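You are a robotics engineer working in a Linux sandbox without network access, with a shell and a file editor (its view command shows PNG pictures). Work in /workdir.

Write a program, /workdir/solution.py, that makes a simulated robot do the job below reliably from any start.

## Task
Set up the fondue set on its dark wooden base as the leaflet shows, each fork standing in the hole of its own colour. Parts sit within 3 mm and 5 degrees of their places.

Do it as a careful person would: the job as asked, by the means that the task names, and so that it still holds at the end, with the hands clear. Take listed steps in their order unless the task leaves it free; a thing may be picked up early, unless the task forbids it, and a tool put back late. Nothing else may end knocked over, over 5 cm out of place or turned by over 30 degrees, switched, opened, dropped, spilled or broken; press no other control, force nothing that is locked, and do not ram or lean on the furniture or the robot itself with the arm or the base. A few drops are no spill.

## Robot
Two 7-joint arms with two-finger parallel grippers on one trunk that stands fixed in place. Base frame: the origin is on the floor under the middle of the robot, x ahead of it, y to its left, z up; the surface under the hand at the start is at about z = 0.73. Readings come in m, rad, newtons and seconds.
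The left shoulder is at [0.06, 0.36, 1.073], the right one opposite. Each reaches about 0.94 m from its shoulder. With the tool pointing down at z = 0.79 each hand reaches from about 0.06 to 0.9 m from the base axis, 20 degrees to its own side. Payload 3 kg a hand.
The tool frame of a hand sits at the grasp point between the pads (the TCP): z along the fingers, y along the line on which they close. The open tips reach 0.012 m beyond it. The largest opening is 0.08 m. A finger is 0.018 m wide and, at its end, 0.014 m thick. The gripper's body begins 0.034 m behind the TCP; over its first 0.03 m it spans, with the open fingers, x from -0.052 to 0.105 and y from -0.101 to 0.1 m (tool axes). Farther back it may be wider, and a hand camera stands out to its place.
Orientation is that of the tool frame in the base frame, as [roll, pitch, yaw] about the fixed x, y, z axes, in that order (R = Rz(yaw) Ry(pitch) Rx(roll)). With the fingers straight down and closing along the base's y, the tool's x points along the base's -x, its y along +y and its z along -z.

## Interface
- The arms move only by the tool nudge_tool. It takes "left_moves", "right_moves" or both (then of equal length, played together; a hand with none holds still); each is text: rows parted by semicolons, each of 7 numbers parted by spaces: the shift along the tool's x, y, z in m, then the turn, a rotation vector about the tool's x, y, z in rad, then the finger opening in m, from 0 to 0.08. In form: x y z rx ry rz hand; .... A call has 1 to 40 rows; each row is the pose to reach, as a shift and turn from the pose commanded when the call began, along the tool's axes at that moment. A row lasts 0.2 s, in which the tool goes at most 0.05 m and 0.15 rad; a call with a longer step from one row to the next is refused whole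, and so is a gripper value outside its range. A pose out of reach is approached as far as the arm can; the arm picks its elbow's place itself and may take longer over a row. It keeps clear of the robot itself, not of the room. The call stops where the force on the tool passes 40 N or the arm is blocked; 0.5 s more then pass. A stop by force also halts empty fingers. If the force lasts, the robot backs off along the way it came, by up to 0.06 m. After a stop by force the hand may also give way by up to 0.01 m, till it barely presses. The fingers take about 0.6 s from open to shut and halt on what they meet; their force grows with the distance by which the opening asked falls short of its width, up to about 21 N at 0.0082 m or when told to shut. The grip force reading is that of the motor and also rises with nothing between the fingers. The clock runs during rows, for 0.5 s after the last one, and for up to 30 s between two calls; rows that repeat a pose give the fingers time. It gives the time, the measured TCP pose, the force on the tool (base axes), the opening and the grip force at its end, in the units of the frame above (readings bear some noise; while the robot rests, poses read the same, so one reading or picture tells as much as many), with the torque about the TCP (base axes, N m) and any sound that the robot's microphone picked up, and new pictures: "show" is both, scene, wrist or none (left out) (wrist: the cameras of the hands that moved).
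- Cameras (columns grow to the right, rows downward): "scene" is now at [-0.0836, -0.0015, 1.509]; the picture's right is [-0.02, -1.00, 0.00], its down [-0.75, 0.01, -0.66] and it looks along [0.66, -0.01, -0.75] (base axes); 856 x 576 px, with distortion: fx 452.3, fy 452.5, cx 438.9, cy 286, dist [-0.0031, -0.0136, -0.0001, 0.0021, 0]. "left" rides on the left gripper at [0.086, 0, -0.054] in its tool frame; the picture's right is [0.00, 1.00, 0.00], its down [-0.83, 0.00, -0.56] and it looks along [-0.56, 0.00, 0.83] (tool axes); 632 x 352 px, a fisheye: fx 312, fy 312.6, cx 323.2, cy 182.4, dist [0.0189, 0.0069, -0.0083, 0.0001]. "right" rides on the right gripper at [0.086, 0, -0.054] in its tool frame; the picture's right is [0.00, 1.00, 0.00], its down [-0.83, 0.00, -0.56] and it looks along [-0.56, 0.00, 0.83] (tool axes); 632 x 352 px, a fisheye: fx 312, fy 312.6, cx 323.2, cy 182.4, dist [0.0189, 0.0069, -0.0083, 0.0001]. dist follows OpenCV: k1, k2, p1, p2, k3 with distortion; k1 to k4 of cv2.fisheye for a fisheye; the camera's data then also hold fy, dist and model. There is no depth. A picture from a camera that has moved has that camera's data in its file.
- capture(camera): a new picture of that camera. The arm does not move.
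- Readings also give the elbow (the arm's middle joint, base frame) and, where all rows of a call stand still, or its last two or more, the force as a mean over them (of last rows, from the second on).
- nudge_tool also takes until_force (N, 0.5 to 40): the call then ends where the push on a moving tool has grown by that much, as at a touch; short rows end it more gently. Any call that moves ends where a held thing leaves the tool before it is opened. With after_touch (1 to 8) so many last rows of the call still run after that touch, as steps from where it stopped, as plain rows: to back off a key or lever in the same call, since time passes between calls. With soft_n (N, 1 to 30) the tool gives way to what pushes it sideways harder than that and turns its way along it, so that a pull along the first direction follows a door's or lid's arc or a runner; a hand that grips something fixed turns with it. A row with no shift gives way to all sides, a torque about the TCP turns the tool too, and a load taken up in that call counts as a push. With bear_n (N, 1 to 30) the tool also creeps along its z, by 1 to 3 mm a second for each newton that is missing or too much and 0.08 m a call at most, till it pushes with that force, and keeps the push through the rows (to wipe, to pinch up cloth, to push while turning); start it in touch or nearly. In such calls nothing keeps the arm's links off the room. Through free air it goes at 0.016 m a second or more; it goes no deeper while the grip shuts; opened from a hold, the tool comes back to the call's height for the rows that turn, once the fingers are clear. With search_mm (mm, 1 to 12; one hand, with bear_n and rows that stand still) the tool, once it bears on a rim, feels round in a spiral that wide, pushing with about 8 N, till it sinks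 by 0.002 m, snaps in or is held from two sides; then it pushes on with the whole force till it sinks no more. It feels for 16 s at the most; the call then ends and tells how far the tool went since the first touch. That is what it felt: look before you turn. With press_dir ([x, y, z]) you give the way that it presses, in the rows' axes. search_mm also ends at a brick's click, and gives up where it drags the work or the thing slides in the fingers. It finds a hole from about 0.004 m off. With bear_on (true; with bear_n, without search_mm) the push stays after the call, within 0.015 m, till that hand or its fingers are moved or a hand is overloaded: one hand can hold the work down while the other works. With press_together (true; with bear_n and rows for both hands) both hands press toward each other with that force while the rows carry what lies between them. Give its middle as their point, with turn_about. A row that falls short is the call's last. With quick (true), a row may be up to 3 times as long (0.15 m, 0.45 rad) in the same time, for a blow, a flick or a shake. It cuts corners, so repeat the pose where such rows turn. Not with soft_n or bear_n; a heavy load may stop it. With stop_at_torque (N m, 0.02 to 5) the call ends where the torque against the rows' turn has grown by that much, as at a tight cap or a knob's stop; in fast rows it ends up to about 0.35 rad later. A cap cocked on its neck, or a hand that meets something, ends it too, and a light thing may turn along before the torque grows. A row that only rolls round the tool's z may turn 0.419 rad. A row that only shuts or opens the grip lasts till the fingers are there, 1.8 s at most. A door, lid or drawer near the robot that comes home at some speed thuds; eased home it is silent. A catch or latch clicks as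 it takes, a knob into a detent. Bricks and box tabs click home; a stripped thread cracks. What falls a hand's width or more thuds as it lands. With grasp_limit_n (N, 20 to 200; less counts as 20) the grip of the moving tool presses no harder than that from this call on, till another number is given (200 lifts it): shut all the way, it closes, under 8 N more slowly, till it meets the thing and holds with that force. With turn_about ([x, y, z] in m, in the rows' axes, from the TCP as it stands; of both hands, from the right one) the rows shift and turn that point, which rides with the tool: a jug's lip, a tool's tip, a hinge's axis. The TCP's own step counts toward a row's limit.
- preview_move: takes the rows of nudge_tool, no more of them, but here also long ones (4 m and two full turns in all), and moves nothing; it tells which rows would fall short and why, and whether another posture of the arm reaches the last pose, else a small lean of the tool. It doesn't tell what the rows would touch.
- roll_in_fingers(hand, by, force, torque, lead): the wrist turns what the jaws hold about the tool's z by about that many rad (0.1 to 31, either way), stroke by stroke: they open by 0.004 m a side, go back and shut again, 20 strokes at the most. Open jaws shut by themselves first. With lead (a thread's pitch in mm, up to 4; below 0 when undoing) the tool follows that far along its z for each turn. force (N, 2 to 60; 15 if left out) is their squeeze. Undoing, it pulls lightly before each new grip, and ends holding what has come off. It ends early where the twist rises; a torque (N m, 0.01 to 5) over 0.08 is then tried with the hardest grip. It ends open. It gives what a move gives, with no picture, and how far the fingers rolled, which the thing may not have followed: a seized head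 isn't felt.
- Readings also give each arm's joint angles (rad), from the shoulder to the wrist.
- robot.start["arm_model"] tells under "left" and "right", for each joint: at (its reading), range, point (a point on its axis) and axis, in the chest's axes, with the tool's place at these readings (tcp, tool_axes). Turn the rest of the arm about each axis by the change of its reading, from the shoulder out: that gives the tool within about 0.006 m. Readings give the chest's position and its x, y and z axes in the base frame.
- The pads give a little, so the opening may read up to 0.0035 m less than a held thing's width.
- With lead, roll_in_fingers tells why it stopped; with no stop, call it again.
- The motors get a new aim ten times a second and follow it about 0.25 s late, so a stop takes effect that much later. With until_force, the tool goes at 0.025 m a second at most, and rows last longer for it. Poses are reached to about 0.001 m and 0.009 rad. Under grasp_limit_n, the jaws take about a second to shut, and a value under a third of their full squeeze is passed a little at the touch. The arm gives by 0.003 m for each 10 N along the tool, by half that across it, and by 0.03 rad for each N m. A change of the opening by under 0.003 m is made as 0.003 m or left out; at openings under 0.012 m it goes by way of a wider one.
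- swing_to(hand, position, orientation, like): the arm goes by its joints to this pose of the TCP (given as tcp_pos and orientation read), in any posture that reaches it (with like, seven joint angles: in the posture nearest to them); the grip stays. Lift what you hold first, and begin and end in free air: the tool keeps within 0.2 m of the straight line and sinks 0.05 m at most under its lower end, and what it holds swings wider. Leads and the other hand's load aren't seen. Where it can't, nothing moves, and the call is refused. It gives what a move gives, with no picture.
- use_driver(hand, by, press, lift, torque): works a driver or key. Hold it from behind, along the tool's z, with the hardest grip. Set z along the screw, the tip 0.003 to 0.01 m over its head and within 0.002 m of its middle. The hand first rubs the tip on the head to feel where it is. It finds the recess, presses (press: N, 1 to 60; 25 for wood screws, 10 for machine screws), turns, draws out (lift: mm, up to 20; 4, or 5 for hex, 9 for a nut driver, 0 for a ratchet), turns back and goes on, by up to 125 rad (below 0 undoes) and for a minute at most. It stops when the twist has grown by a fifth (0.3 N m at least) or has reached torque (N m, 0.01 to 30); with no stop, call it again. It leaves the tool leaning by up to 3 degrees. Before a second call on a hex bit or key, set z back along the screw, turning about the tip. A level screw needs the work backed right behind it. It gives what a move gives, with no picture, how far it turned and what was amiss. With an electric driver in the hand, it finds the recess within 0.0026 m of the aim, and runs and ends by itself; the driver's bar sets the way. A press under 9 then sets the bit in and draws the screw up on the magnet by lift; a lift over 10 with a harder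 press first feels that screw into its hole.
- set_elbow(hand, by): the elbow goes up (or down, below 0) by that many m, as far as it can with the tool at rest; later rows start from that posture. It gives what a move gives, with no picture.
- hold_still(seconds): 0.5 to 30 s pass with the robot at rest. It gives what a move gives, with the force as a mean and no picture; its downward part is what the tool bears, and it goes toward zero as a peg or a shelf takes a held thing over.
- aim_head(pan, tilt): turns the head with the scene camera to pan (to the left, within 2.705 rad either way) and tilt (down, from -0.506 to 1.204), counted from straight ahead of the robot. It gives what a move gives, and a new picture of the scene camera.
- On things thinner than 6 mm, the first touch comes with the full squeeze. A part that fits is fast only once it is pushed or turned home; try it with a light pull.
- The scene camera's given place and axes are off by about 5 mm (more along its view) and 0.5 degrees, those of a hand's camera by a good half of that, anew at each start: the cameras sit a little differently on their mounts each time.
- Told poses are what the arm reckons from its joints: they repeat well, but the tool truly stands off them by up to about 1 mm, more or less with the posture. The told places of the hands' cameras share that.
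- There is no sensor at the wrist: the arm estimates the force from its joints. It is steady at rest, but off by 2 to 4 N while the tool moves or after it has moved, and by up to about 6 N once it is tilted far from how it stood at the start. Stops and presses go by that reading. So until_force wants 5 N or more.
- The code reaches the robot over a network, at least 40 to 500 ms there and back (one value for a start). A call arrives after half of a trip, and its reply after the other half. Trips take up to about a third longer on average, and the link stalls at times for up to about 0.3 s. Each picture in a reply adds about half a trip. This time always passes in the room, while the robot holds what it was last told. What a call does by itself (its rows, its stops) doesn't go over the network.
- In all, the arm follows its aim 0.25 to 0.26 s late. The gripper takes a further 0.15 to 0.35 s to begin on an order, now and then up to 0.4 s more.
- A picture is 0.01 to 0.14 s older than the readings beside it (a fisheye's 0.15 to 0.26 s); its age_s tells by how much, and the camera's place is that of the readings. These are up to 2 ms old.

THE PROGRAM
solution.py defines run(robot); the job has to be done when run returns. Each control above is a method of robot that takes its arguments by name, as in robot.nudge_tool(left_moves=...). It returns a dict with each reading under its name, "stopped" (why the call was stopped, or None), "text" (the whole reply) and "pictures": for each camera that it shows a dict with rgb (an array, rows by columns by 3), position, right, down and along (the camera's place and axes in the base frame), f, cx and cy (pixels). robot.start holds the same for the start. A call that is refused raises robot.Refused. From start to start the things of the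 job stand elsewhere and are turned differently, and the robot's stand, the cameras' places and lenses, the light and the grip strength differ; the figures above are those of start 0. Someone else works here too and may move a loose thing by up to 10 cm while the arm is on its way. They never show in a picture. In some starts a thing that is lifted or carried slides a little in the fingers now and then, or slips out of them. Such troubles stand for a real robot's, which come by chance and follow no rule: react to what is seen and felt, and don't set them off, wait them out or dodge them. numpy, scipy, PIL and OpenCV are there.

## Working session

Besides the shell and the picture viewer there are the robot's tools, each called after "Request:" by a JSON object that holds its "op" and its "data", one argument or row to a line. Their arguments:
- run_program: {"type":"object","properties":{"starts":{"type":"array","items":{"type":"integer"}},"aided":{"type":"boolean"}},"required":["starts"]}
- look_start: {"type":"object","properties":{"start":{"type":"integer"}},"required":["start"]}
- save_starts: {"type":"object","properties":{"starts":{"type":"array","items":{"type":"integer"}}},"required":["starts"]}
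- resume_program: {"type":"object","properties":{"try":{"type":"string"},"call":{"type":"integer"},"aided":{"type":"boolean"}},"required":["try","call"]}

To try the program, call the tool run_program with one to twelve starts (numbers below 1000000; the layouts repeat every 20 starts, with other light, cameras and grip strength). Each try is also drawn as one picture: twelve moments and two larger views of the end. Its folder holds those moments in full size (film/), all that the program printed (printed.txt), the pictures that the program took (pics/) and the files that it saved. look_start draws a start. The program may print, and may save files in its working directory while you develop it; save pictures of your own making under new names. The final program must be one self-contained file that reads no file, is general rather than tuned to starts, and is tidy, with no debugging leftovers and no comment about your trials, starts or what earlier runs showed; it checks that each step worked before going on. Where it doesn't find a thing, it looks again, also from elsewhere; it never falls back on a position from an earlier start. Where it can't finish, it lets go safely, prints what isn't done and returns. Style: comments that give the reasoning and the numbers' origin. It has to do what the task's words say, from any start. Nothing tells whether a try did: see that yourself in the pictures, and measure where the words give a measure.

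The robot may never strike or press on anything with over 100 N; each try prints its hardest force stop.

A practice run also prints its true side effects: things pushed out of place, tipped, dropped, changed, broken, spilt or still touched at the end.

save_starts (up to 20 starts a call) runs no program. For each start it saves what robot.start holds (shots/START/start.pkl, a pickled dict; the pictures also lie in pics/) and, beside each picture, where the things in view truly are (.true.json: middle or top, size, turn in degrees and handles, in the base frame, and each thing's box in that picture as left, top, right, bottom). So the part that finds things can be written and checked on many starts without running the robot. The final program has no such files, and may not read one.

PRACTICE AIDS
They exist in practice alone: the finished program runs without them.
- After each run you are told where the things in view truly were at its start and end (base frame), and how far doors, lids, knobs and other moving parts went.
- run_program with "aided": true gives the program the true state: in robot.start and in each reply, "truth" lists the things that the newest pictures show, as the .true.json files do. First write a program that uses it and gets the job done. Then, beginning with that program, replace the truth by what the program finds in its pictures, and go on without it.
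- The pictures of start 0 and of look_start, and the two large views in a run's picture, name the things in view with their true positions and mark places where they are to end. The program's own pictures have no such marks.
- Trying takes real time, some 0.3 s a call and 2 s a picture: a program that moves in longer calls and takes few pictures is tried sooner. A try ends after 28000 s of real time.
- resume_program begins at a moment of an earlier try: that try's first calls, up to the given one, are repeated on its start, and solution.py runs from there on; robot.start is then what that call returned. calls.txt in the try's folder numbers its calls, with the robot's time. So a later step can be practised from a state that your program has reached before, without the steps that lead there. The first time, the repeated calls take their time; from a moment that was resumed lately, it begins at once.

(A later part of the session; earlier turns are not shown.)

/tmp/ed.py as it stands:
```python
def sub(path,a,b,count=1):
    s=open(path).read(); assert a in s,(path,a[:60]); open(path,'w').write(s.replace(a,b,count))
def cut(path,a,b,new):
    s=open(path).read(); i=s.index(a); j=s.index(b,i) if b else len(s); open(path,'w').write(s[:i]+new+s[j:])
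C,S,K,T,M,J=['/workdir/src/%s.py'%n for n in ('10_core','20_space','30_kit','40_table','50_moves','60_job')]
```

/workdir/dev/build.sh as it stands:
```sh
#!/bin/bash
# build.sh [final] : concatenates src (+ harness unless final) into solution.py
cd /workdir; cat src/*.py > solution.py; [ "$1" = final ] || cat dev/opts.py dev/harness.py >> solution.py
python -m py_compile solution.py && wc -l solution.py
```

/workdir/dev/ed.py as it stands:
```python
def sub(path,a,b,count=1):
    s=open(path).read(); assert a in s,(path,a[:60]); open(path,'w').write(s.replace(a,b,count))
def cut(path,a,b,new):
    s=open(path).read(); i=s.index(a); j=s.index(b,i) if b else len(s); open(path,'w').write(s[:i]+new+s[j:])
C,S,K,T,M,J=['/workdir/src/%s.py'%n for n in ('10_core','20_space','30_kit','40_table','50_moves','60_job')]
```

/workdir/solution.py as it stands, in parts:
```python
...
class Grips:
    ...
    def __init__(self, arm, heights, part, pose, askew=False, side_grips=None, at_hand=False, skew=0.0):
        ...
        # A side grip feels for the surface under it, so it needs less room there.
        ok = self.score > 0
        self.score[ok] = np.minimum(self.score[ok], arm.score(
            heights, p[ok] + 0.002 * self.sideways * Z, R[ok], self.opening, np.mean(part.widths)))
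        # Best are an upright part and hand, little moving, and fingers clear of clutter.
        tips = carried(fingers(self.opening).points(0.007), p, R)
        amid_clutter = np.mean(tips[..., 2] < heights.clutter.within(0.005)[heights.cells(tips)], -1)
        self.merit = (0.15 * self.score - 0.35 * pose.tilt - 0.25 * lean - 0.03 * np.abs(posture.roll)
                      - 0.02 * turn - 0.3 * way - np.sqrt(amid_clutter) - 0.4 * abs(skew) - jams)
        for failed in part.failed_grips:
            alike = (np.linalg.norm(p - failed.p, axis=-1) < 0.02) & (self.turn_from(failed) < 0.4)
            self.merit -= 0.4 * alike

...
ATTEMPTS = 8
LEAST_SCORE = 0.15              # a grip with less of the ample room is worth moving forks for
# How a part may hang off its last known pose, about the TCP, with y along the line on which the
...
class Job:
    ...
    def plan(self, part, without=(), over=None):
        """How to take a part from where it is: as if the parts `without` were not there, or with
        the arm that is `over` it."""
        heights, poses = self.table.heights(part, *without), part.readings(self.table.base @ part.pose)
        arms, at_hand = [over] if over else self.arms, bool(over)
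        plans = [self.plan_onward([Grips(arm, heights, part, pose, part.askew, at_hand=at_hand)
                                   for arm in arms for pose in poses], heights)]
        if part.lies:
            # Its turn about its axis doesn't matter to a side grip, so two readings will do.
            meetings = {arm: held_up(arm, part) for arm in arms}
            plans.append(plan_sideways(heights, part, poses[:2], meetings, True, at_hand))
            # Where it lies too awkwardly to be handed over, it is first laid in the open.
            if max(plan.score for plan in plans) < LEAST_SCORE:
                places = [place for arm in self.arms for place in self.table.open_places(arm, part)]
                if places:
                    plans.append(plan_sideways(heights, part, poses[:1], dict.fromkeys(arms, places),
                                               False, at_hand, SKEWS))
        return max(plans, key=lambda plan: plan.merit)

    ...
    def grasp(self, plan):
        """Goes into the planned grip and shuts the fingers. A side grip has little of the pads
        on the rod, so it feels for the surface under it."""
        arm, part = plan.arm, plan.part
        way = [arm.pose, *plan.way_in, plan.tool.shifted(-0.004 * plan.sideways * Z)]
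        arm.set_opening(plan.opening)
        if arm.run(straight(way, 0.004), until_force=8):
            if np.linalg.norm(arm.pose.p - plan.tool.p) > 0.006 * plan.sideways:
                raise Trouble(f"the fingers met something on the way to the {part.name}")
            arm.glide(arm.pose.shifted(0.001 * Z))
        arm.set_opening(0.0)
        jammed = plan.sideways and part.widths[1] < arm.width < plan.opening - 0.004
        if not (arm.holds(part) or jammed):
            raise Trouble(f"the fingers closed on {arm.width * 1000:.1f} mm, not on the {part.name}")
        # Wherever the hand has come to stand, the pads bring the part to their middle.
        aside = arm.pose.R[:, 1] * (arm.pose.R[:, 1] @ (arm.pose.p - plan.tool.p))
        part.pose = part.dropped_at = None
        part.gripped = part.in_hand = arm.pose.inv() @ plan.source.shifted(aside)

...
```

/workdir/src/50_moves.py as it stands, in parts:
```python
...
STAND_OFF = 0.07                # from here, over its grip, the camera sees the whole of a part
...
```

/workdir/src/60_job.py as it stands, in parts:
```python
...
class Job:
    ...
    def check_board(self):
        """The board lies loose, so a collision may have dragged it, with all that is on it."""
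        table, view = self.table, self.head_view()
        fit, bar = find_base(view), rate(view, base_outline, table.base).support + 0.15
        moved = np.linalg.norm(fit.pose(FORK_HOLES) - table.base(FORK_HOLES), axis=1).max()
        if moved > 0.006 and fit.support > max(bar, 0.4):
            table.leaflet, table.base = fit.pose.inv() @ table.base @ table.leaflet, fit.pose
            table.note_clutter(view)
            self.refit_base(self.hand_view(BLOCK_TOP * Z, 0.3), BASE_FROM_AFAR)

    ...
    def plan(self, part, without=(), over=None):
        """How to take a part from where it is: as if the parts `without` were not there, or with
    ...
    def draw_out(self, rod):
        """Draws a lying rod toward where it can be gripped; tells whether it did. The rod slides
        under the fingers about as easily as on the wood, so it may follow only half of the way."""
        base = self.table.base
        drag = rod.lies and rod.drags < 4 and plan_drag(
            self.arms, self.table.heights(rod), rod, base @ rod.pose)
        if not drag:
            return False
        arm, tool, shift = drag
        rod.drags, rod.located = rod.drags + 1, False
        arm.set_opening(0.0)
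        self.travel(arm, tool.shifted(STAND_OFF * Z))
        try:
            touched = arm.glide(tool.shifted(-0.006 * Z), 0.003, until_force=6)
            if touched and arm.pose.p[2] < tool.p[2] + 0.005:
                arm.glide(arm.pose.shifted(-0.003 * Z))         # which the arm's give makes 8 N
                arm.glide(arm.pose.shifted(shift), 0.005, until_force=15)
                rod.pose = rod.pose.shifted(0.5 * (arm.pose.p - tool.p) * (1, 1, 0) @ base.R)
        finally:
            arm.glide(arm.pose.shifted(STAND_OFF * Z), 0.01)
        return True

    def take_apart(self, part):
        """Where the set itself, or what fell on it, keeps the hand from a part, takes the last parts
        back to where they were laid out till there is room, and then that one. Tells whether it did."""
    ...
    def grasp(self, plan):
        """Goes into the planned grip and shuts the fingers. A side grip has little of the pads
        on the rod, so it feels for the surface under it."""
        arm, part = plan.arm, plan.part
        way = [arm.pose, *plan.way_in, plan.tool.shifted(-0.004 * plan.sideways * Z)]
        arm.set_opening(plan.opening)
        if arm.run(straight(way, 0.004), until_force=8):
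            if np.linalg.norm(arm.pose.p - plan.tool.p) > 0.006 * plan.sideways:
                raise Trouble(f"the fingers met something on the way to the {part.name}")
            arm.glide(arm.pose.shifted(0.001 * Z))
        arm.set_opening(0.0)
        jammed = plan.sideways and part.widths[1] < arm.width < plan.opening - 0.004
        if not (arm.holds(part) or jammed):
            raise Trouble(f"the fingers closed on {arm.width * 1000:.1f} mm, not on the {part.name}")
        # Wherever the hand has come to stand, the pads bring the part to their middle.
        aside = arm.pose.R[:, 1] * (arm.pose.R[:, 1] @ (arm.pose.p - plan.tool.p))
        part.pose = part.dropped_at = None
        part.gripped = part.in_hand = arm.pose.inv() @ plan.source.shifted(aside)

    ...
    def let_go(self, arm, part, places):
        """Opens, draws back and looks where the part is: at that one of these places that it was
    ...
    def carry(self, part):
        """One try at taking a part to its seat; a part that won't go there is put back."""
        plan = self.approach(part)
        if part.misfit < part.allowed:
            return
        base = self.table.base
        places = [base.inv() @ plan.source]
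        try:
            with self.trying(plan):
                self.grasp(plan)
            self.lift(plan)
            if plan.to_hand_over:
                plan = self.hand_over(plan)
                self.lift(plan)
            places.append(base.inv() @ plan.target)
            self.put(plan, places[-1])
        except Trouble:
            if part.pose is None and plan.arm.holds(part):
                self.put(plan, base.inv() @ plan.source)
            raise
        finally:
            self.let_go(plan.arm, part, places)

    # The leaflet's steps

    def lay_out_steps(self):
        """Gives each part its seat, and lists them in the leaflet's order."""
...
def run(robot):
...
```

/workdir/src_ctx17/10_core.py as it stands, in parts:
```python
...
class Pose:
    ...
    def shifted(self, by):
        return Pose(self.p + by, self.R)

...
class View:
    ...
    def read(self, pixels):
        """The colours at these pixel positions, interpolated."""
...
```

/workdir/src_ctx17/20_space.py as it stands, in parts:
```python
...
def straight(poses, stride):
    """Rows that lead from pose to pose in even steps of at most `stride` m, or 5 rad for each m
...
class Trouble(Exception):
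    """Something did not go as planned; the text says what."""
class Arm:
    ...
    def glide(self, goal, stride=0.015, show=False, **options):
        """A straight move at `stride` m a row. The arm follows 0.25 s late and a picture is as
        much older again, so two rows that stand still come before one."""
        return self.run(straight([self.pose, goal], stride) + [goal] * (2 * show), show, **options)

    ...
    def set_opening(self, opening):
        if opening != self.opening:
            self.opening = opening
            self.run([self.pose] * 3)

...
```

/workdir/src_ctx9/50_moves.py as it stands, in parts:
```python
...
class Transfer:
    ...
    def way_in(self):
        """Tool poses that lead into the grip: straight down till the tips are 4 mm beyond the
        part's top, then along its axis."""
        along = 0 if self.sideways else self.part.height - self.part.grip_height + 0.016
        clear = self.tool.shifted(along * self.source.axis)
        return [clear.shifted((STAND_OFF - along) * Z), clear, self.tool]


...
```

```bash
cd /workdir; printf "\nOPTS=dict(state='/workdir/runs/038_start439/state_119.pkl',upto=5,cap=300)\n" > dev/opts.py; dev/build.sh
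sed -i 's/abs(skew) - jams)/abs(skew) + 3 * jams * (not part.drags))/; s/^LEAST_SCORE = 0.15/LEAST_SCORE = 0.15/; s/if max(plan.score for plan in plans) < LEAST_SCORE:/if max(plan.score for plan in plans) < LEAST_SCORE or not part.drags:/; s/^        part.pose = part.dropped_at = None$/        part.pose = part.dropped_at = None; part.drags = 1/' solution.py; grep -n "part.drags" solution.py
```

```text
2812 solution.py
1720:                      - 0.02 * turn - 0.3 * way - np.sqrt(amid_clutter) - 0.4 * abs(skew) + 3 * jams * (not part.drags))
2188:            if max(plan.score for plan in plans) < LEAST_SCORE or not part.drags:
2330:        part.pose = part.dropped_at = None; part.drags = 1
```

Request:
{"op": "resume_program", "data": {
  "try": "038_start439",
  "call": 119,
  "aided": true
}}

```text
start 439: the program ran to its end; ended at 741 s after 83 calls; force stops 2, the hardest at 40 N; side effects: none; picture: runs/040_start439/film.png
truly, at the start (base frame, m): burner cup middle [0.586, 0.106, 0.757], turned 97.0 degrees; burner crown middle [0.543, -0.064, 0.751], turned 143.0 degrees; stand leg middle [0.515, -0.15, 0.786], turned 90.0 degrees; stand leg middle [0.515, -0.195, 0.786], turned 90.0 degrees; stand leg middle [0.515, -0.24, 0.786], turned 90.0 degrees; pot ring middle [0.695, -0.43, 0.751], turned 90.0 degrees; cheese pot middle [0.652, 0.262, 0.779], turned -164.0 degrees; splash collar middle [0.537, -0.35, 0.751], turned 90.0 degrees; fondue fork middle [0.525, 0.253, 0.836], turned 90.0 degrees; fondue fork middle [0.525, 0.127, 0.836], turned 90.0 degrees; fondue fork middle [0.525, 0.295, 0.836], turned 90.0 degrees; fondue fork middle [0.525, 0.085, 0.836], turned 90.0 degrees; fondue fork middle [0.525, 0.211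, 0.836], turned 90.0 degrees; fondue fork middle [0.525, 0.169, 0.836], turned 90.0 degrees; fondue base middle [0.677, -0.1, 0.761], turned 90.0 degrees; fondue leaflet middle [0.35, -0.3, 0.863], turned 90.0 degrees
truly, at the end (base frame, m): burner cup middle [0.661, -0.1, 0.767], turned 109.0 degrees; burner crown middle [0.662, -0.1, 0.79], turned 148.0 degrees; stand leg middle [0.693, -0.05, 0.794], turned 104.0 degrees; stand leg middle [0.69, -0.152, 0.794], turned 88.0 degrees; stand leg middle [0.603, -0.098, 0.794], turned 77.0 degrees; pot ring middle [0.669, -0.43, 0.751], turned 88.0 degrees; cheese pot middle [0.648, 0.263, 0.779], turned -166.0 degrees; splash collar middle [0.514, -0.345, 0.751], turned 88.0 degrees; fondue fork middle [0.521, 0.258, 0.836], turned 88.0 degrees; fondue fork middle [0.517, 0.131, 0.836], turned 88.0 degrees; fondue fork middle [0.522, 0.3, 0.836], turned 88.0 degrees; fondue fork middle [0.515, 0.09, 0.836], turned 88.0 degrees; fondue fork middle [0.52, 0.216, 0.836], turned 88.0 degrees; fondue fork middle [0.518, 0.174, 0.836], turned 88.0 degrees; teal t-shirt middle [0.418, 0.578, 0.752], its own corners (two of the hem, then the upper outer ends) [[0.376, 0.598, 0.731], [0.411, 0.564, 0.752], [0.334, 0.645, 0.733], [0.386, 0.504, 0.731]], the middle of its top edge [0.517, 0.656, 0.734], 24% lying open
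 TROUBLES #21 SLIP, #34 stopped in row 19 (right hand): the force on the, #47 stopped in row 1 (left hand): the force on the t misfits cu0.6 cr0.5 le0.2 le0.2 le0.2 ri113.4 po125.2 co110.0 fo173.9 fo128.5 fo177.6 fo70.4 fo79.7 fo58.6 []
```

```bash
cd /workdir; cut -c1-330 runs/040_start439/log.txt | grep -v "fit.*base" | sed -n 1,112p
```

```text
CARRY leg
CONFIRM leg
   #1 t426 R rows 11 {'show': 'wrist'} -> p [ 505.9 -133.7  901.2] F [ 0.3 -0.6  1.6] w 30.1 e8/0 
      fit[0] leg sup 0.84 view 0.93 p [ 529.5 -196.5  746.5] d [-2.9  2.4 -0.2] tilt 90.0 yaw 147.7 loose | vs truth [-1.3 -1.7  0.5] tilt 90.0 yaw -33.0
   #2 t430 R rows 17 {'show': 'wrist'} -> p [ 539.2 -211.4  899.2] F [-0.5  1.5  2.7] w 30.1 e14/0 
      fit[1] leg sup 0.91 view 1.00 p [ 530.7 -195.4  745.8] d [ 0. -0.  0.] tilt 90.4 yaw 147.3 LOCATE True first 0.75 dihedral 44 | vs truth [ 0.2 -0.8 -0.5] tilt 90.0 yaw -33.0
   plan leg right score 0.67 merit 2.24 lean 0 LAY o68 grip [-0.  6. 68.] target [-260.   42.    7.]
   #3 t435 R rows 3 {} -> p [ 539.2 -211.4  899.2] F [-0.5  1.5  2.6] w 68.0 e14/0 
   #4 t439 R rows 13 {'show': 'wrist'} -> p [ 567.7 -138.1  821.7] F [0.6 0.  0.5] w 68.0 e15/0 
      fit[2] leg sup 0.83 view 0.99 p [ 531.4 -195.7  744.9] d [ 0.7 -0.3 -0.8] tilt 90.4 yaw 147.3 loose | vs truth [ 0.9 -1.1 -1.4] tilt 90.0 yaw -33.0
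   plan leg right score 0.42 merit 1.99 lean 0 LAY o68 grip [-0.  6. 48.] target [ 60. 182.   7.]
   GRASP leg right score 0.42 merit 1.99 lean 0 LAY o68 grip [-0.  6. 48.] target [ 60. 182.   7.]
   #5 t447 R rows 24 {'until_force': 8} -> p [ 558.4 -155.3  751.5] F [-0.6  0.2  3.2] w 68.0 TOUCH e16/0 
   #6 t448 R rows 1 {} -> p [ 557.4 -155.3  752.6] F [ 1.9 -0.1  1.8] w 68.0 e16/0 
   #7 t449 R rows 3 {} -> p [ 563.1 -156.7  755.5] F [13.1 -4.5  3.5] w 29.4 e15/-1 
   way_out [0. 0. 3.]
   #8 t453 R rows 9 {'until_force': 20, 'show': 'wrist'} -> p [ 558.6 -155.5  805.4] F [ 3.2  0.3 -2.1] w 14.7 e13/0 
      fit[3] leg sup 0.13 view 1.00 p [ 503.9 -152.1  794.8] d [-0.  0. -0.] tilt 90.5 yaw 85.9 kept tcp [ 0.1 10.9 53.8] best 0.31 [ 0.2 -1.4 -7.5] NOSHOW | vs truth [ 8.3  0.1 12.5] tilt 36.0 yaw -102.0
   #9 t456 R rows 8 {'show': 'wrist'} -> p [549.3 -39.9 778.5] F [ 2.9 -2.   3.3] w 14.2 e22/-1 
   #10 t459 R rows 14 {'until_force': 6} -> p [549.9 -41.1 751.6] F [0.6 0.4 2.8] w 14.2 TOUCH e21/0 
   #11 t460 R rows 3 {} -> p [550.  -41.1 751.6] F [0.1 0.2 2.1] w 30.2 e21/0 
   #12 t463 R rows 10 {'show': 'wrist'} -> p [549.4 -41.  821.5] F [ 2.3 -0.5  1.3] w 30.2 e20/0 
      fit[4] leg sup 0.97 view 1.00 p [477.3 -42.2 747.2] d [-17.5  -1.7   0.3] tilt 91.7 yaw 90.7 loose | vs truth [-0.2  0.3 -0.1] tilt 90.0 yaw -89.0
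   => leg off [ 58.8  97.3 -48.7] tilt 91.7 yaw 0.9 misfit 41.23
CARRY leg
CONFIRM leg
   #13 t468 R rows 19 {'show': 'wrist'} -> p [521.5 -95.7 898.9] F [0.3 0.2 1.4] w 30.2 e24/-1 
      fit[5] leg sup 0.79 view 1.00 p [477.6 -42.6 746.5] d [ 0.3 -0.7 -0.2] tilt 90.1 yaw 90.6 loose | vs truth [ 0.1 -0.2  0.4] tilt 90.0 yaw -89.0
   #14 t473 R rows 15 {'show': 'wrist'} -> p [467.3 -41.6 898.7] F [-0.2 -1.2  0.9] w 30.2 e13/0 
      fit[6] leg sup 0.91 view 1.00 p [476.5 -42.9 746.9] d [0. 0. 0.] tilt 90.7 yaw 91.0 LOCATE True first 0.80 dihedral 36 | vs truth [-1.  -0.1  0.4] tilt 90.0 yaw -89.0
   plan leg right score 0.66 merit -0.25 lean 1 HANDOVER grip [ 0.  6. 28.] target [ 69. 157. 290.]
   #15 t476 R rows 3 {} -> p [467.3 -41.5 898.7] F [-0.1 -1.3  0.9] w 22.2 e13/0 
   #16 t478 R rows 6 {'show': 'wrist'} -> p [504.3 -42.4 822.7] F [ 0.2 -1.6  0.9] w 22.2 e24/-1 
      fit[7] leg sup 0.90 view 1.00 p [477.  -42.4 747.5] d [0.5 0.5 0.6] tilt 90.8 yaw 90.8 loose | vs truth [-0.5  0.2  0.9] tilt 90.0 yaw -89.0
   plan leg right score 0.67 merit -0.22 lean 1 HANDOVER grip [ 0.  6. 28.] target [ 69. 157. 290.]
   GRASP leg right score 0.67 merit -0.22 lean 1 HANDOVER grip [ 0.  6. 28.] target [ 69. 157. 290.]
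   #17 t484 R rows 19 {'until_force': 8} -> p [506.1 -42.4 751.5] F [0.8 0.  3.9] w 22.2 TOUCH e28/-1 
   #18 t484 R rows 1 {} -> p [506.3 -42.2 752.7] F [-0.1  0.   2.2] w 22.2 e28/-1 
   #19 t486 R rows 3 {} -> p [506.2 -42.3 752.7] F [-0.5 -0.2  2.4] w 14.2 e28/-1 
   way_out [0. 0. 3.]
   #20 t490 R rows 9 {'until_force': 20, 'show': 'wrist'} -> p [505.9 -42.5 805.9] F [ 0.8 -0.5 -0.1] w 14.2 e26/-1 
      fit[8] leg sup 0.87 view 0.76 p [476.  -43.  801.8] d [0.  0.1 1.2] tilt 90.6 yaw 91.1 held tcp [-0.1  4.3 29.1] best 0.87 [0. 0. 0.] | vs truth [-0.5 -0.2  1.4] tilt 90.0 yaw -89.0
HAND_OVER 
   #21 t492 R rows 17 {'show': 'wrist'} -> p [511.6 -30.8 916.8] F [-0.6 -1.9  0.6] w 0.0 TOUCH e44/-2 clock: 492.4 | left_tcp_pos: [0.4213, 0.621, 1.116] | left_orientation: [-3.139, 0.0, -2.543] | left_contact_force: [1.1, 2.1, -0.6] | left_torque: [-0.03, 0.21, 0.12] | left_gripper_width: 0.08 | left_grasp_force: 0.1 | left_j
   #22 t494 R rows 3 {} -> p [511.5 -30.6 916.8] F [-0.8 -1.9  0.6] w 30.1 e44/-2 
   #23 t497 R rows 9 {'show': 'wrist'} -> p [511.4 -30.9 986.5] F [ 1.5 -0.9  1.4] w 30.1 e15/0 
      fit[9] leg sup 0.11 view 1.00 p [494.1 -42.6 746.8] d [17.  -0.4  0.4] tilt 89.8 yaw 90.4 loose NOSHOW | vs truth [ 32.6 -55.3  -0.1] tilt 90.0 yaw 119.0
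   find leg True 5s
      fit[10] leg sup 0.85 view 1.00 p [465.4  -9.5 746.8] d [0. 0. 0.] tilt 90.1 yaw 118.8 FOUND | vs truth [-1.5 -1.5 -0.3] tilt 90.0 yaw 119.0
leg: stopped in row 7 (right hand): the held thing left the tool; the commanded pose is now the measured one
CHECK_BOARD 
   #24 t508 R rows 25 {} -> p [ 421.2 -620.3 1121.1] F [0.6 1.2 1.2] w 30.1 e10/0 
   #25 capture {'camera': 'scene'}
   #26 t517 R rows 24 {'show': 'wrist'} -> p [ 588.2 -141.   978.4] F [ 0.9 -1.5  1.4] w 30.1 e32/-1 
REVIEW 
   #27 t519 R rows 5 {'show': 'wrist'} -> p [621.4 -92.  987.7] F [ 1.6 -1.6  0.5] w 30.1 e53/-6 
      fit[13] leg sup 0.96 view 1.00 p [692.9 -50.7 750.7] d [ 0.4  0.  -0.2] tilt 1.1 yaw 103.2 | vs truth [-0.8 -0.9  0.2] tilt 0.0 yaw 104.0
      fit[15] leg sup 0.97 view 1.00 p [ 689.9 -153.1  750.9] d [ 0.6 -0.3 -0.2] tilt 1.0 yaw 88.2 | vs truth [-0.8 -0.8  0.4] tilt 0.0 yaw 88.0
CARRY leg
CONFIRM leg
   #28 t526 R rows 24 {} -> p [ 419.8 -620.3 1118.9] F [ 0.7 -0.2  1.2] w 30.1 e7/0 
   #29 t532 L rows 28 {'show': 'wrist'} -> p [438.9  30.4 899.7] F [ 0.4  1.4 -0.2] w 80.0 e25/-1 
      fit[16] leg sup 0.88 view 1.00 p [466.5  -8.  747.8] d [13.8 -4.7  1.3] tilt 90.8 yaw 118.6 loose | vs truth [-0.3 -0.2  0.2] tilt 90.0 yaw 119.0
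   #30 t536 L rows 11 {'show': 'wrist'} -> p [466.4 -25.7 899.7] F [-0.2  0.7  0.4] w 80.0 e31/-2 
      fit[17] leg sup 0.99 view 1.00 p [467.7  -7.9 747.4] d [-0.  0. -0.] tilt 91.0 yaw 119.0 LOCATE True first 0.99 dihedral 38 | vs truth [ 0.8  0.1 -0.4] tilt 90.0 yaw 119.0
   plan leg right score 0.91 merit -0.02 lean 1 HANDOVER grip [-0.  6. 28.] target [ 65. 144. 290.]
   #31 t539 R rows 3 {} -> p [ 420.1 -620.1 1118.8] F [0.3 0.6 0.9] w 23.0 e8/0 
   #32 t545 L rows 28 {} -> p [ 418.1  619.5 1120.2] F [ 1.5  0.1 -0.9] w 80.0 e47/-3 
   #33 t552 R rows 31 {'show': 'wrist'} -> p [490.7   5.2 822.8] F [-0.4 -1.5  1.1] w 23.0 e90/-14 
      fit[18] leg sup 1.00 view 1.00 p [467.3  -7.8 746.9] d [-0.4  0.1 -0.5] tilt 91.2 yaw 118.8 loose | vs truth [ 0.4  0.2 -1. ] tilt 90.0 yaw 119.0
   plan leg right score 0.93 merit 0.09 lean 1 HANDOVER grip [-0.  6. 28.] target [ 65. 144. 290.]
   GRASP leg right score 0.93 merit 0.09 lean 1 HANDOVER grip [-0.  6. 28.] target [ 65. 144. 290.]
   #34 t558 R rows 19 {'until_force': 8} -> p [492.5   6.2 751.4] F [-0.4 -1.3  2.1] w 23.0 TOUCH e95/-15 clock: 558.0 | left_tcp_pos: [0.4187, 0.6199, 1.1197] | left_orientation: [-3.14, 0.002, -2.543] | left_contact_force: [1.1, 0.8, 0.8] | left_torque: [-0.07, 0.22, -0.07] | left_gripper_width: 0.08 | left_grasp_force: 0.0 | 
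   #35 t561 R rows 9 {'show': 'wrist'} -> p [492.2   6.  821.4] F [-0.4  1.  -0.4] w 23.0 e88/-13 
      fit[19] leg sup 1.00 view 1.00 p [467.   -7.9 747.3] d [-0.1  0.   1. ] tilt 91.6 yaw 118.9 loose | vs truth [ 0.   0.1 -0.9] tilt 90.0 yaw 119.0
leg: stopped in row 19 (right hand): the force on the tool passed its limit at 40 N (the readings are from after the stop); the commanded pose is now the measured one
CHECK_BOARD 
   #36 t568 R rows 29 {} -> p [ 420.8 -619.9 1120.3] F [0.1 0.7 1.4] w 23.0 e9/0 
   #37 capture {'camera': 'scene'}
REVIEW 
   #38 t576 R rows 26 {'show': 'wrist'} -> p [623.4 -93.6 985.4] F [-0.3 -0.2  1.5] w 23.0 e57/-6 
      fit[21] leg sup 0.97 view 1.00 p [692.4 -50.9 750.9] d [ 0.  -0.2 -0.2] tilt 0.8 yaw 103.2 | vs truth [-1.2 -1.   0.4] tilt 0.0 yaw 104.0
      fit[23] leg sup 0.95 view 1.00 p [ 689.7 -153.2  751.1] d [ 0.5 -0.4 -0.2] tilt 0.9 yaw 88.2 | vs truth [-0.8 -0.8  0.6] tilt 0.0 yaw 88.0
CARRY leg
CONFIRM leg
   #39 t582 R rows 24 {} -> p [ 420.  -619.5 1120.1] F [ 0.8 -0.2  1.2] w 23.0 e10/0 
   #40 t587 L rows 21 {} -> p [500.2 236.3 988.8] F [0.1 1.8 0.4] w 80.0 e13/0 
   #41 t592 L rows 17 {'show': 'wrist'} -> p [552.7 -13.3 896.3] F [2.3 1.8 1.4] w 80.0 e4/0 
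      fit[24] leg sup 0.85 view 1.00 p [468.3  -7.2 746.5] d [ 1.6  0.3 -0.2] tilt 89.5 yaw 119.0 loose | vs truth [ 1.3  0.9 -0.2] tilt 90.0 yaw 119.0
   #42 t597 L rows 21 {} -> p [471.6 -32.7 899.1] F [ 1.9 -0.1 -1.4] w 80.0 e39/-3 
   #43 t600 L rows 11 {'show': 'wrist'} -> p [452.1  13.8 899.6] F [ 1.7 -0.1  0.2] w 80.0 e44/-3 
      fit[25] leg sup 0.80 view 1.00 p [468.4  -7.3 746.6] d [ 0. -0.  0.] tilt 89.6 yaw 119.1 LOCATE True first 0.84 dihedral 47 | vs truth [ 1.4  0.9 -0.1] tilt 90.0 yaw 119.0
   plan leg left score 0.68 merit -0.65 lean 0 HANDOVER grip [ 0.  6. 28.] target [127. 145. 290.]
   #44 t604 L rows 3 {} -> p [452.   13.8 899.6] F [ 1.8 -0.1  0.2] w 22.6 e44/-3 
   #45 t606 L rows 7 {'show': 'wrist'} -> p [492.7   6.8 823.1] F [ 0.2 -0.4 -0.4] w 22.6 e90/-14 
      fit[26] leg sup 0.84 view 1.00 p [468.4  -7.9 747.4] d [-0.  -0.6  0.8] tilt 89.6 yaw 119.0 loose | vs truth [1.4 0.2 0.7] tilt 90.0 yaw 119.0
   plan leg left score 0.70 merit -0.61 lean 0 HANDOVER grip [ 0.  6. 28.] target [127. 145. 290.]
   GRASP leg left score 0.70 merit -0.61 lean 0 HANDOVER grip [ 0.  6. 28.] target [127. 145. 290.]
   #46 t612 L rows 19 {'until_force': 8} -> p [493.3   5.2 751.4] F [1.4 0.3 5.2] w 22.6 e95/-14 
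   #47 t613 L rows 3 {} -> p [493.4   5.7 751.4] F [ 0.1 -0.3  1.4] w 14.2 TOUCH e95/-15 clock: 612.8 | left_tcp_pos: [0.4934, 0.0057, 0.7514] | left_orientation: [-3.141, 0.009, -2.634] | left_contact_force: [0.1, -0.3, 1.4] | left_mean force: [-0.08, 0.97, 7.2] | left_torque: [0.28, 0.18, -0.07] | left_gripper_width: 0.0142 | 
   #48 t614 L rows 3 {} -> p [493.2   5.9 751.3] F [ 0.9 -0.1  0.5] w 30.2 e95/-15 
   #49 t617 L rows 9 {'show': 'wrist'} -> p [493.    5.8 821.3] F [ 1.1  1.1 -3.1] w 30.2 e87/-12 
      fit[27] leg sup 0.96 view 1.00 p [468.9  -8.2 747.7] d [-0.2 -0.7  1.2] tilt 91.4 yaw 119.3 loose | vs truth [0.9 0.1 0.6] tilt 90.0 yaw 119.0
leg: stopped in row 1 (left hand): the force on the tool passed its limit at 40 N (the readings are from after the stop); the commanded pose is now the measured one
CHECK_BOARD 
   #50 t624 L rows 30 {} -> p [ 419.9  619.2 1120.1] F [ 1.  -1.8 -0.2] w 30.2 e231/-78 
   #51 swing_to {'hand': 'left', 'position': [0.4199, 0.6192, 1.1201], 'orientation': [3.138, -0.003, -2.543], 'like': [-0.6, -0.4, 0.0, 2.3, 0.0, 1.0, 0.0]}
   #52 capture {'camera': 'scene'}
REVIEW 
   #53 t635 R rows 26 {'show': 'wrist'} -> p [618.5 -92.3 987.3] F [-0.9 -2.   1.4] w 23.0 e52/-6 
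      fit[29] leg sup 0.93 view 1.00 p [692.8 -50.7 750.9] d [ 0.3 -0.  -0.2] tilt 0.9 yaw 103.2 | vs truth [-0.9 -0.9  0.4] tilt 0.0 yaw 104.0
      fit[31] leg sup 0.96 view 1.00 p [ 689.8 -153.1  751. ] d [ 0.5 -0.3 -0.2] tilt 1.0 yaw 88.2 | vs truth [-0.8 -0.8  0.5] tilt 0.0 yaw 88.0
```

```bash
cd /workdir; grep -n -B9 -A7 "#93 " runs/038_start413/log.txt | cut -c1-560; grep -h "passed its limit" runs/0[23]*/log.txt | cut -c1-150 | sort | uniq -c | sort -rn | head; grep -c "passed its limit" runs/0[23]*/log.txt | grep -v ":0"
```

```text
217-   => leg off [-0.1  0.3 -0.1] tilt 0.3 yaw -0.0 misfit 0.1
218-CARRY ring
219-   plan ring right score 1.00 merit 1.16 lean 0 grip [47. 36.  9.] target [-0.  0. 89.]
220-   #90 t335 R rows 3 {} -> p [617.9 -49.6 882.9] F [-0.8 -2.1 -1.7] w 44.1 e50/-5 
221-   #91 t339 R rows 17 {'show': 'wrist'} -> p [ 753.4 -372.7  824.1] F [-1.8 -1.1 -0.2] w 44.1 e11/0 
222-      fit[78] ring sup 0.86 view 0.98 p [ 694.3 -378.7  746.8] d [-0.6  1.   0.9] tilt 0.3 yaw -30.1 marks 0.95/60 | vs truth [-0.7  1.3  0.3] tilt 0.0 yaw 90.0
223-   plan ring right score 1.00 merit 1.18 lean 0 grip [47. 36.  9.] target [-0.  0. 89.]
224-   GRASP ring right score 1.00 merit 1.18 lean 0 grip [47. 36.  9.] target [-0.  0. 89.]
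225-   #92 t345 R rows 18 {'until_force': 8} -> p [ 754.1 -372.2  756.1] F [ 0.4 -1.3  0. ] w 44.1 e7/0 
226:   #93 t346 R rows 3 {} -> p [ 754.1 -372.2  756.4] F [ 0.8 -0.9 -1.5] w 22.6 TOUCH e7/0 clock: 345.9 | left_tcp_pos: [0.417, 0.6191, 1.1213] | left_orientation: [3.14, 0.002, -2.543] | left_contact_force: [0.0, 0.5, -1.1] | left_mean force: [-0.03, 0.46, -1.07] | left_torque: [0.03, -0.02, 0.09] | left_gripper_width: 0.0519 | left_grasp_force: 0.0 | left_joint angles: [-0.642, -0.358, 0.014, 2.32, 0.002, 1.18, -0.031] | left_elbow: [0.034, 0.339, 1.3981] | right_tcp_pos: [0.7541, -0.3722, 0.7564] | right_orientation: [-3.14,
227-   #94 t348 R rows 3 {} -> p [ 754.  -372.3  756.4] F [ 0.3 -1.1 -1.6] w 43.7 e7/0 
228-   #95 t350 R rows 10 {'show': 'wrist'} -> p [ 754.1 -372.7  826.3] F [-0.1 -0.9 -2.3] w 43.7 e8/0 
229-      fit[79] ring sup 0.85 view 0.96 p [ 694.5 -376.8  746.7] d [ 0.2  1.9 -0.2] tilt 0.3 yaw -33.0 marks 0.94/60 | vs truth [-1.5  0.2  0.2] tilt 0.0 yaw 87.0
230-ring: stopped in row 1 (right hand): the force on the tool passed its limit at 40 N (the readings are from after the stop); the commanded pose is now the measured one
231-CHECK_BOARD 
232-   #96 t356 R rows 21 {} -> p [ 421.6 -621.  1120.3] F [ 0.5 -0.2 -2.3] w 43.7 e32/-1 
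233-   #97 capture {'camera': 'scene'}
      1 ring: stopped in row 1 (right hand): the force on the tool passed its limit at 40 N (the readings are from after the stop); the commanded pose is now 
      1 fork: stopped in row 40 (right hand): the force on the tool passed its limit at 42 N (the readings are from after the stop); the commanded pose is now
      1 fork: stopped in row 18 (left hand): the force on the tool passed its limit at 40 N (the readings are from after the stop); the commanded pose is now 
      1 fork: stopped in row 15 (right hand): the force on the tool passed its limit at 44 N (the readings are from after the stop); the commanded pose is now
      1 fork: stopped in row 14 (right hand): the force on the tool passed its limit at 47 N (the readings are from after the stop); the commanded pose is now
      1 fork: stopped in row 14 (right hand): the force on the tool passed its limit at 45 N (the readings are from after the stop); the commanded pose is now
      1 fork: stopped in row 14 (right hand): the force on the tool passed its limit at 44 N (the readings are from after the stop); the commanded pose is now
      1 fork: stopped in row 14 (right hand): the force on the tool passed its limit at 43 N (the readings are from after the stop); the commanded pose is now
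runs/021_start105/log.txt:6
runs/033_start332/log.txt:1
runs/038_start413/log.txt:1
```

```bash
cd /workdir; python - <<'EOF'
exec(open('/workdir/dev/ed.py').read())
cut(J,'''        way = [arm.pose, *plan.way_in, plan.tool.shifted(-0.004 * plan.sideways * Z)]''','''        arm.set_opening(0.0)
        jammed''','''        rows = straight([arm.pose, *plan.way_in[:-1], plan.tool.shifted(0.003 * plan.sideways * Z)], 0.004)
        if plan.sideways:
            rows += straight([rows[-1], plan.tool.shifted(-0.004 * Z)], 0.0015)
        arm.set_opening(plan.opening)
        touched = arm.run(rows, until_force=8)
        if touched and np.linalg.norm(arm.pose.p - plan.tool.p) > 0.006 * plan.sideways:
            raise Trouble(f"the fingers met something on the way to the {part.name}")
        if plan.sideways:
            # The tips must not scrape. Short of a touch, the arm may have given by 2 mm.
            arm.glide(arm.pose.shifted((0.001 if touched else 0.002) * Z))
''')
sub(J,'''            arm.glide(arm.pose.shifted(STAND_OFF * Z), 0.01)
        return True

    def take_apart''','''            arm.glide(arm.pose.shifted(STAND_OFF * Z), 0.01)
        self.check_board()
        return True

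    def take_apart''')
sub(J,'''            self.let_go(plan.arm, part, places)

    # The''','''            self.let_go(plan.arm, part, places)
        if plan.sideways:
            self.check_board()

    # The''')
sub(J,'''"""The board lies loose, so a collision may have dragged it, with all that is on it."""''','''"""The board lies loose, so a push of some 15 N drags it, with all that is on it."""''')
EOF
sed -n '/def grasp/,/def hand_over/p' src/60_job.py; awk 'length>105' src/*.py
```

```text
    def grasp(self, plan):
        """Goes into the planned grip and shuts the fingers. A side grip has little of the pads
        on the rod, so it feels for the surface under it."""
        arm, part = plan.arm, plan.part
        rows = straight([arm.pose, *plan.way_in[:-1], plan.tool.shifted(0.003 * plan.sideways * Z)], 0.004)
        if plan.sideways:
            rows += straight([rows[-1], plan.tool.shifted(-0.004 * Z)], 0.0015)
        arm.set_opening(plan.opening)
        touched = arm.run(rows, until_force=8)
        if touched and np.linalg.norm(arm.pose.p - plan.tool.p) > 0.006 * plan.sideways:
            raise Trouble(f"the fingers met something on the way to the {part.name}")
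        if plan.sideways:
            # The tips must not scrape. Short of a touch, the arm may have given by 2 mm.
            arm.glide(arm.pose.shifted((0.001 if touched else 0.002) * Z))
        arm.set_opening(0.0)
        jammed = plan.sideways and part.widths[1] < arm.width < plan.opening - 0.004
        if not (arm.holds(part) or jammed):
            raise Trouble(f"the fingers closed on {arm.width * 1000:.1f} mm, not on the {part.name}")
        # Wherever the hand has come to stand, the pads bring the part to their middle.
        aside = arm.pose.R[:, 1] * (arm.pose.R[:, 1] @ (arm.pose.p - plan.tool.p))
        part.pose = part.dropped_at = None
        part.gripped = part.in_hand = arm.pose.inv() @ plan.source.shifted(aside)

    def lift(self, plan):
        """Lifts a part clear and makes sure that it hangs well."""
        arm, part = plan.arm, plan.part
        start, rise, guard = arm.pose, part.sink + SLIDE_ROOM, {}
        if plan.sideways:
            start, rise = start.shifted(self.table.way_out(arm, part)), max(rise, SIDE_LIFT)
            guard["until_force"] = 20           # in case the fingers have caught a rack instead
        goal = start.shifted(rise * Z)
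        if arm.run(straight([arm.pose, start, goal], 0.008) + [goal] * 2, show=True, **guard):
            arm.set_opening(plan.opening)
            raise Trouble(f"the {part.name} is held back")
        self.see_held(arm, arm.view(), part)
        if np.linalg.norm(part.in_hand.inv().p - part.gripped.inv().p) > 0.008:
            raise Trouble(f"the {part.name} has slid too far in the fingers to be carried")

    def hand_over(self, plan):
        rows = straight([arm.pose, *plan.way_in[:-1], plan.tool.shifted(0.003 * plan.sideways * Z)], 0.004)
```

```bash
cd /workdir; python - <<'EOF'
exec(open('/workdir/dev/ed.py').read())
sub(J,'''        arm, part = plan.arm, plan.part
        rows = straight([arm.pose, *plan.way_in[:-1], plan.tool.shifted(0.003 * plan.sideways * Z)], 0.004)
        if plan.sideways:
            rows += straight([rows[-1], plan.tool.shifted(-0.004 * Z)], 0.0015)
''','''        arm, part, (*way, tool) = plan.arm, plan.part, plan.way_in
        rows = straight([arm.pose, *way, tool.shifted(0.003 * plan.sideways * Z)], 0.004)
        if plan.sideways:
            rows += straight([rows[-1], tool.shifted(-0.004 * Z)], 0.0015)
''')
sub(J,'''np.linalg.norm(arm.pose.p - plan.tool.p) > 0.006 * plan''','''np.linalg.norm(arm.pose.p - tool.p) > 0.006 * plan''')
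sub(J,'''(arm.pose.R[:, 1] @ (arm.pose.p - plan.tool.p))''','''(arm.pose.R[:, 1] @ (arm.pose.p - tool.p))''')
sub(J,'''        jammed = plan.sideways''','''        # A skewed rod that is jammed swings square once it is lifted.
        jammed = plan.sideways''')
EOF
printf "\nOPTS=dict(cap=700)\n" > dev/opts.py; dev/build.sh; timeout 500 python dev/t_plan.py "[0,4,19]"
```

```text
2820 solution.py
0 cuR1.0 crR1.0 leR1.0 leR1.0 leR1.0 riR1.0 poL1.0 coR1.0 foR0.7 foR0.7 foL0.9 foL1.0 foL0.7 foL1.0 3s
4 cuL1.0 crown NONE leL1.0 leL1.0 leL1.0 riL0.7 poL1.0 coL1.0 foR0.7 foR0.7 foR0.7 foR0.7 foR1.0 foR1.0 3s
19 cuR0.2 crR1.0 leR1.0 leR1.0 leR1.0 riR1.0 poL1.0 coR1.0 foR0.7 foR0.7 foL0.9 foL1.0 foL0.7 foL1.0 3s
```

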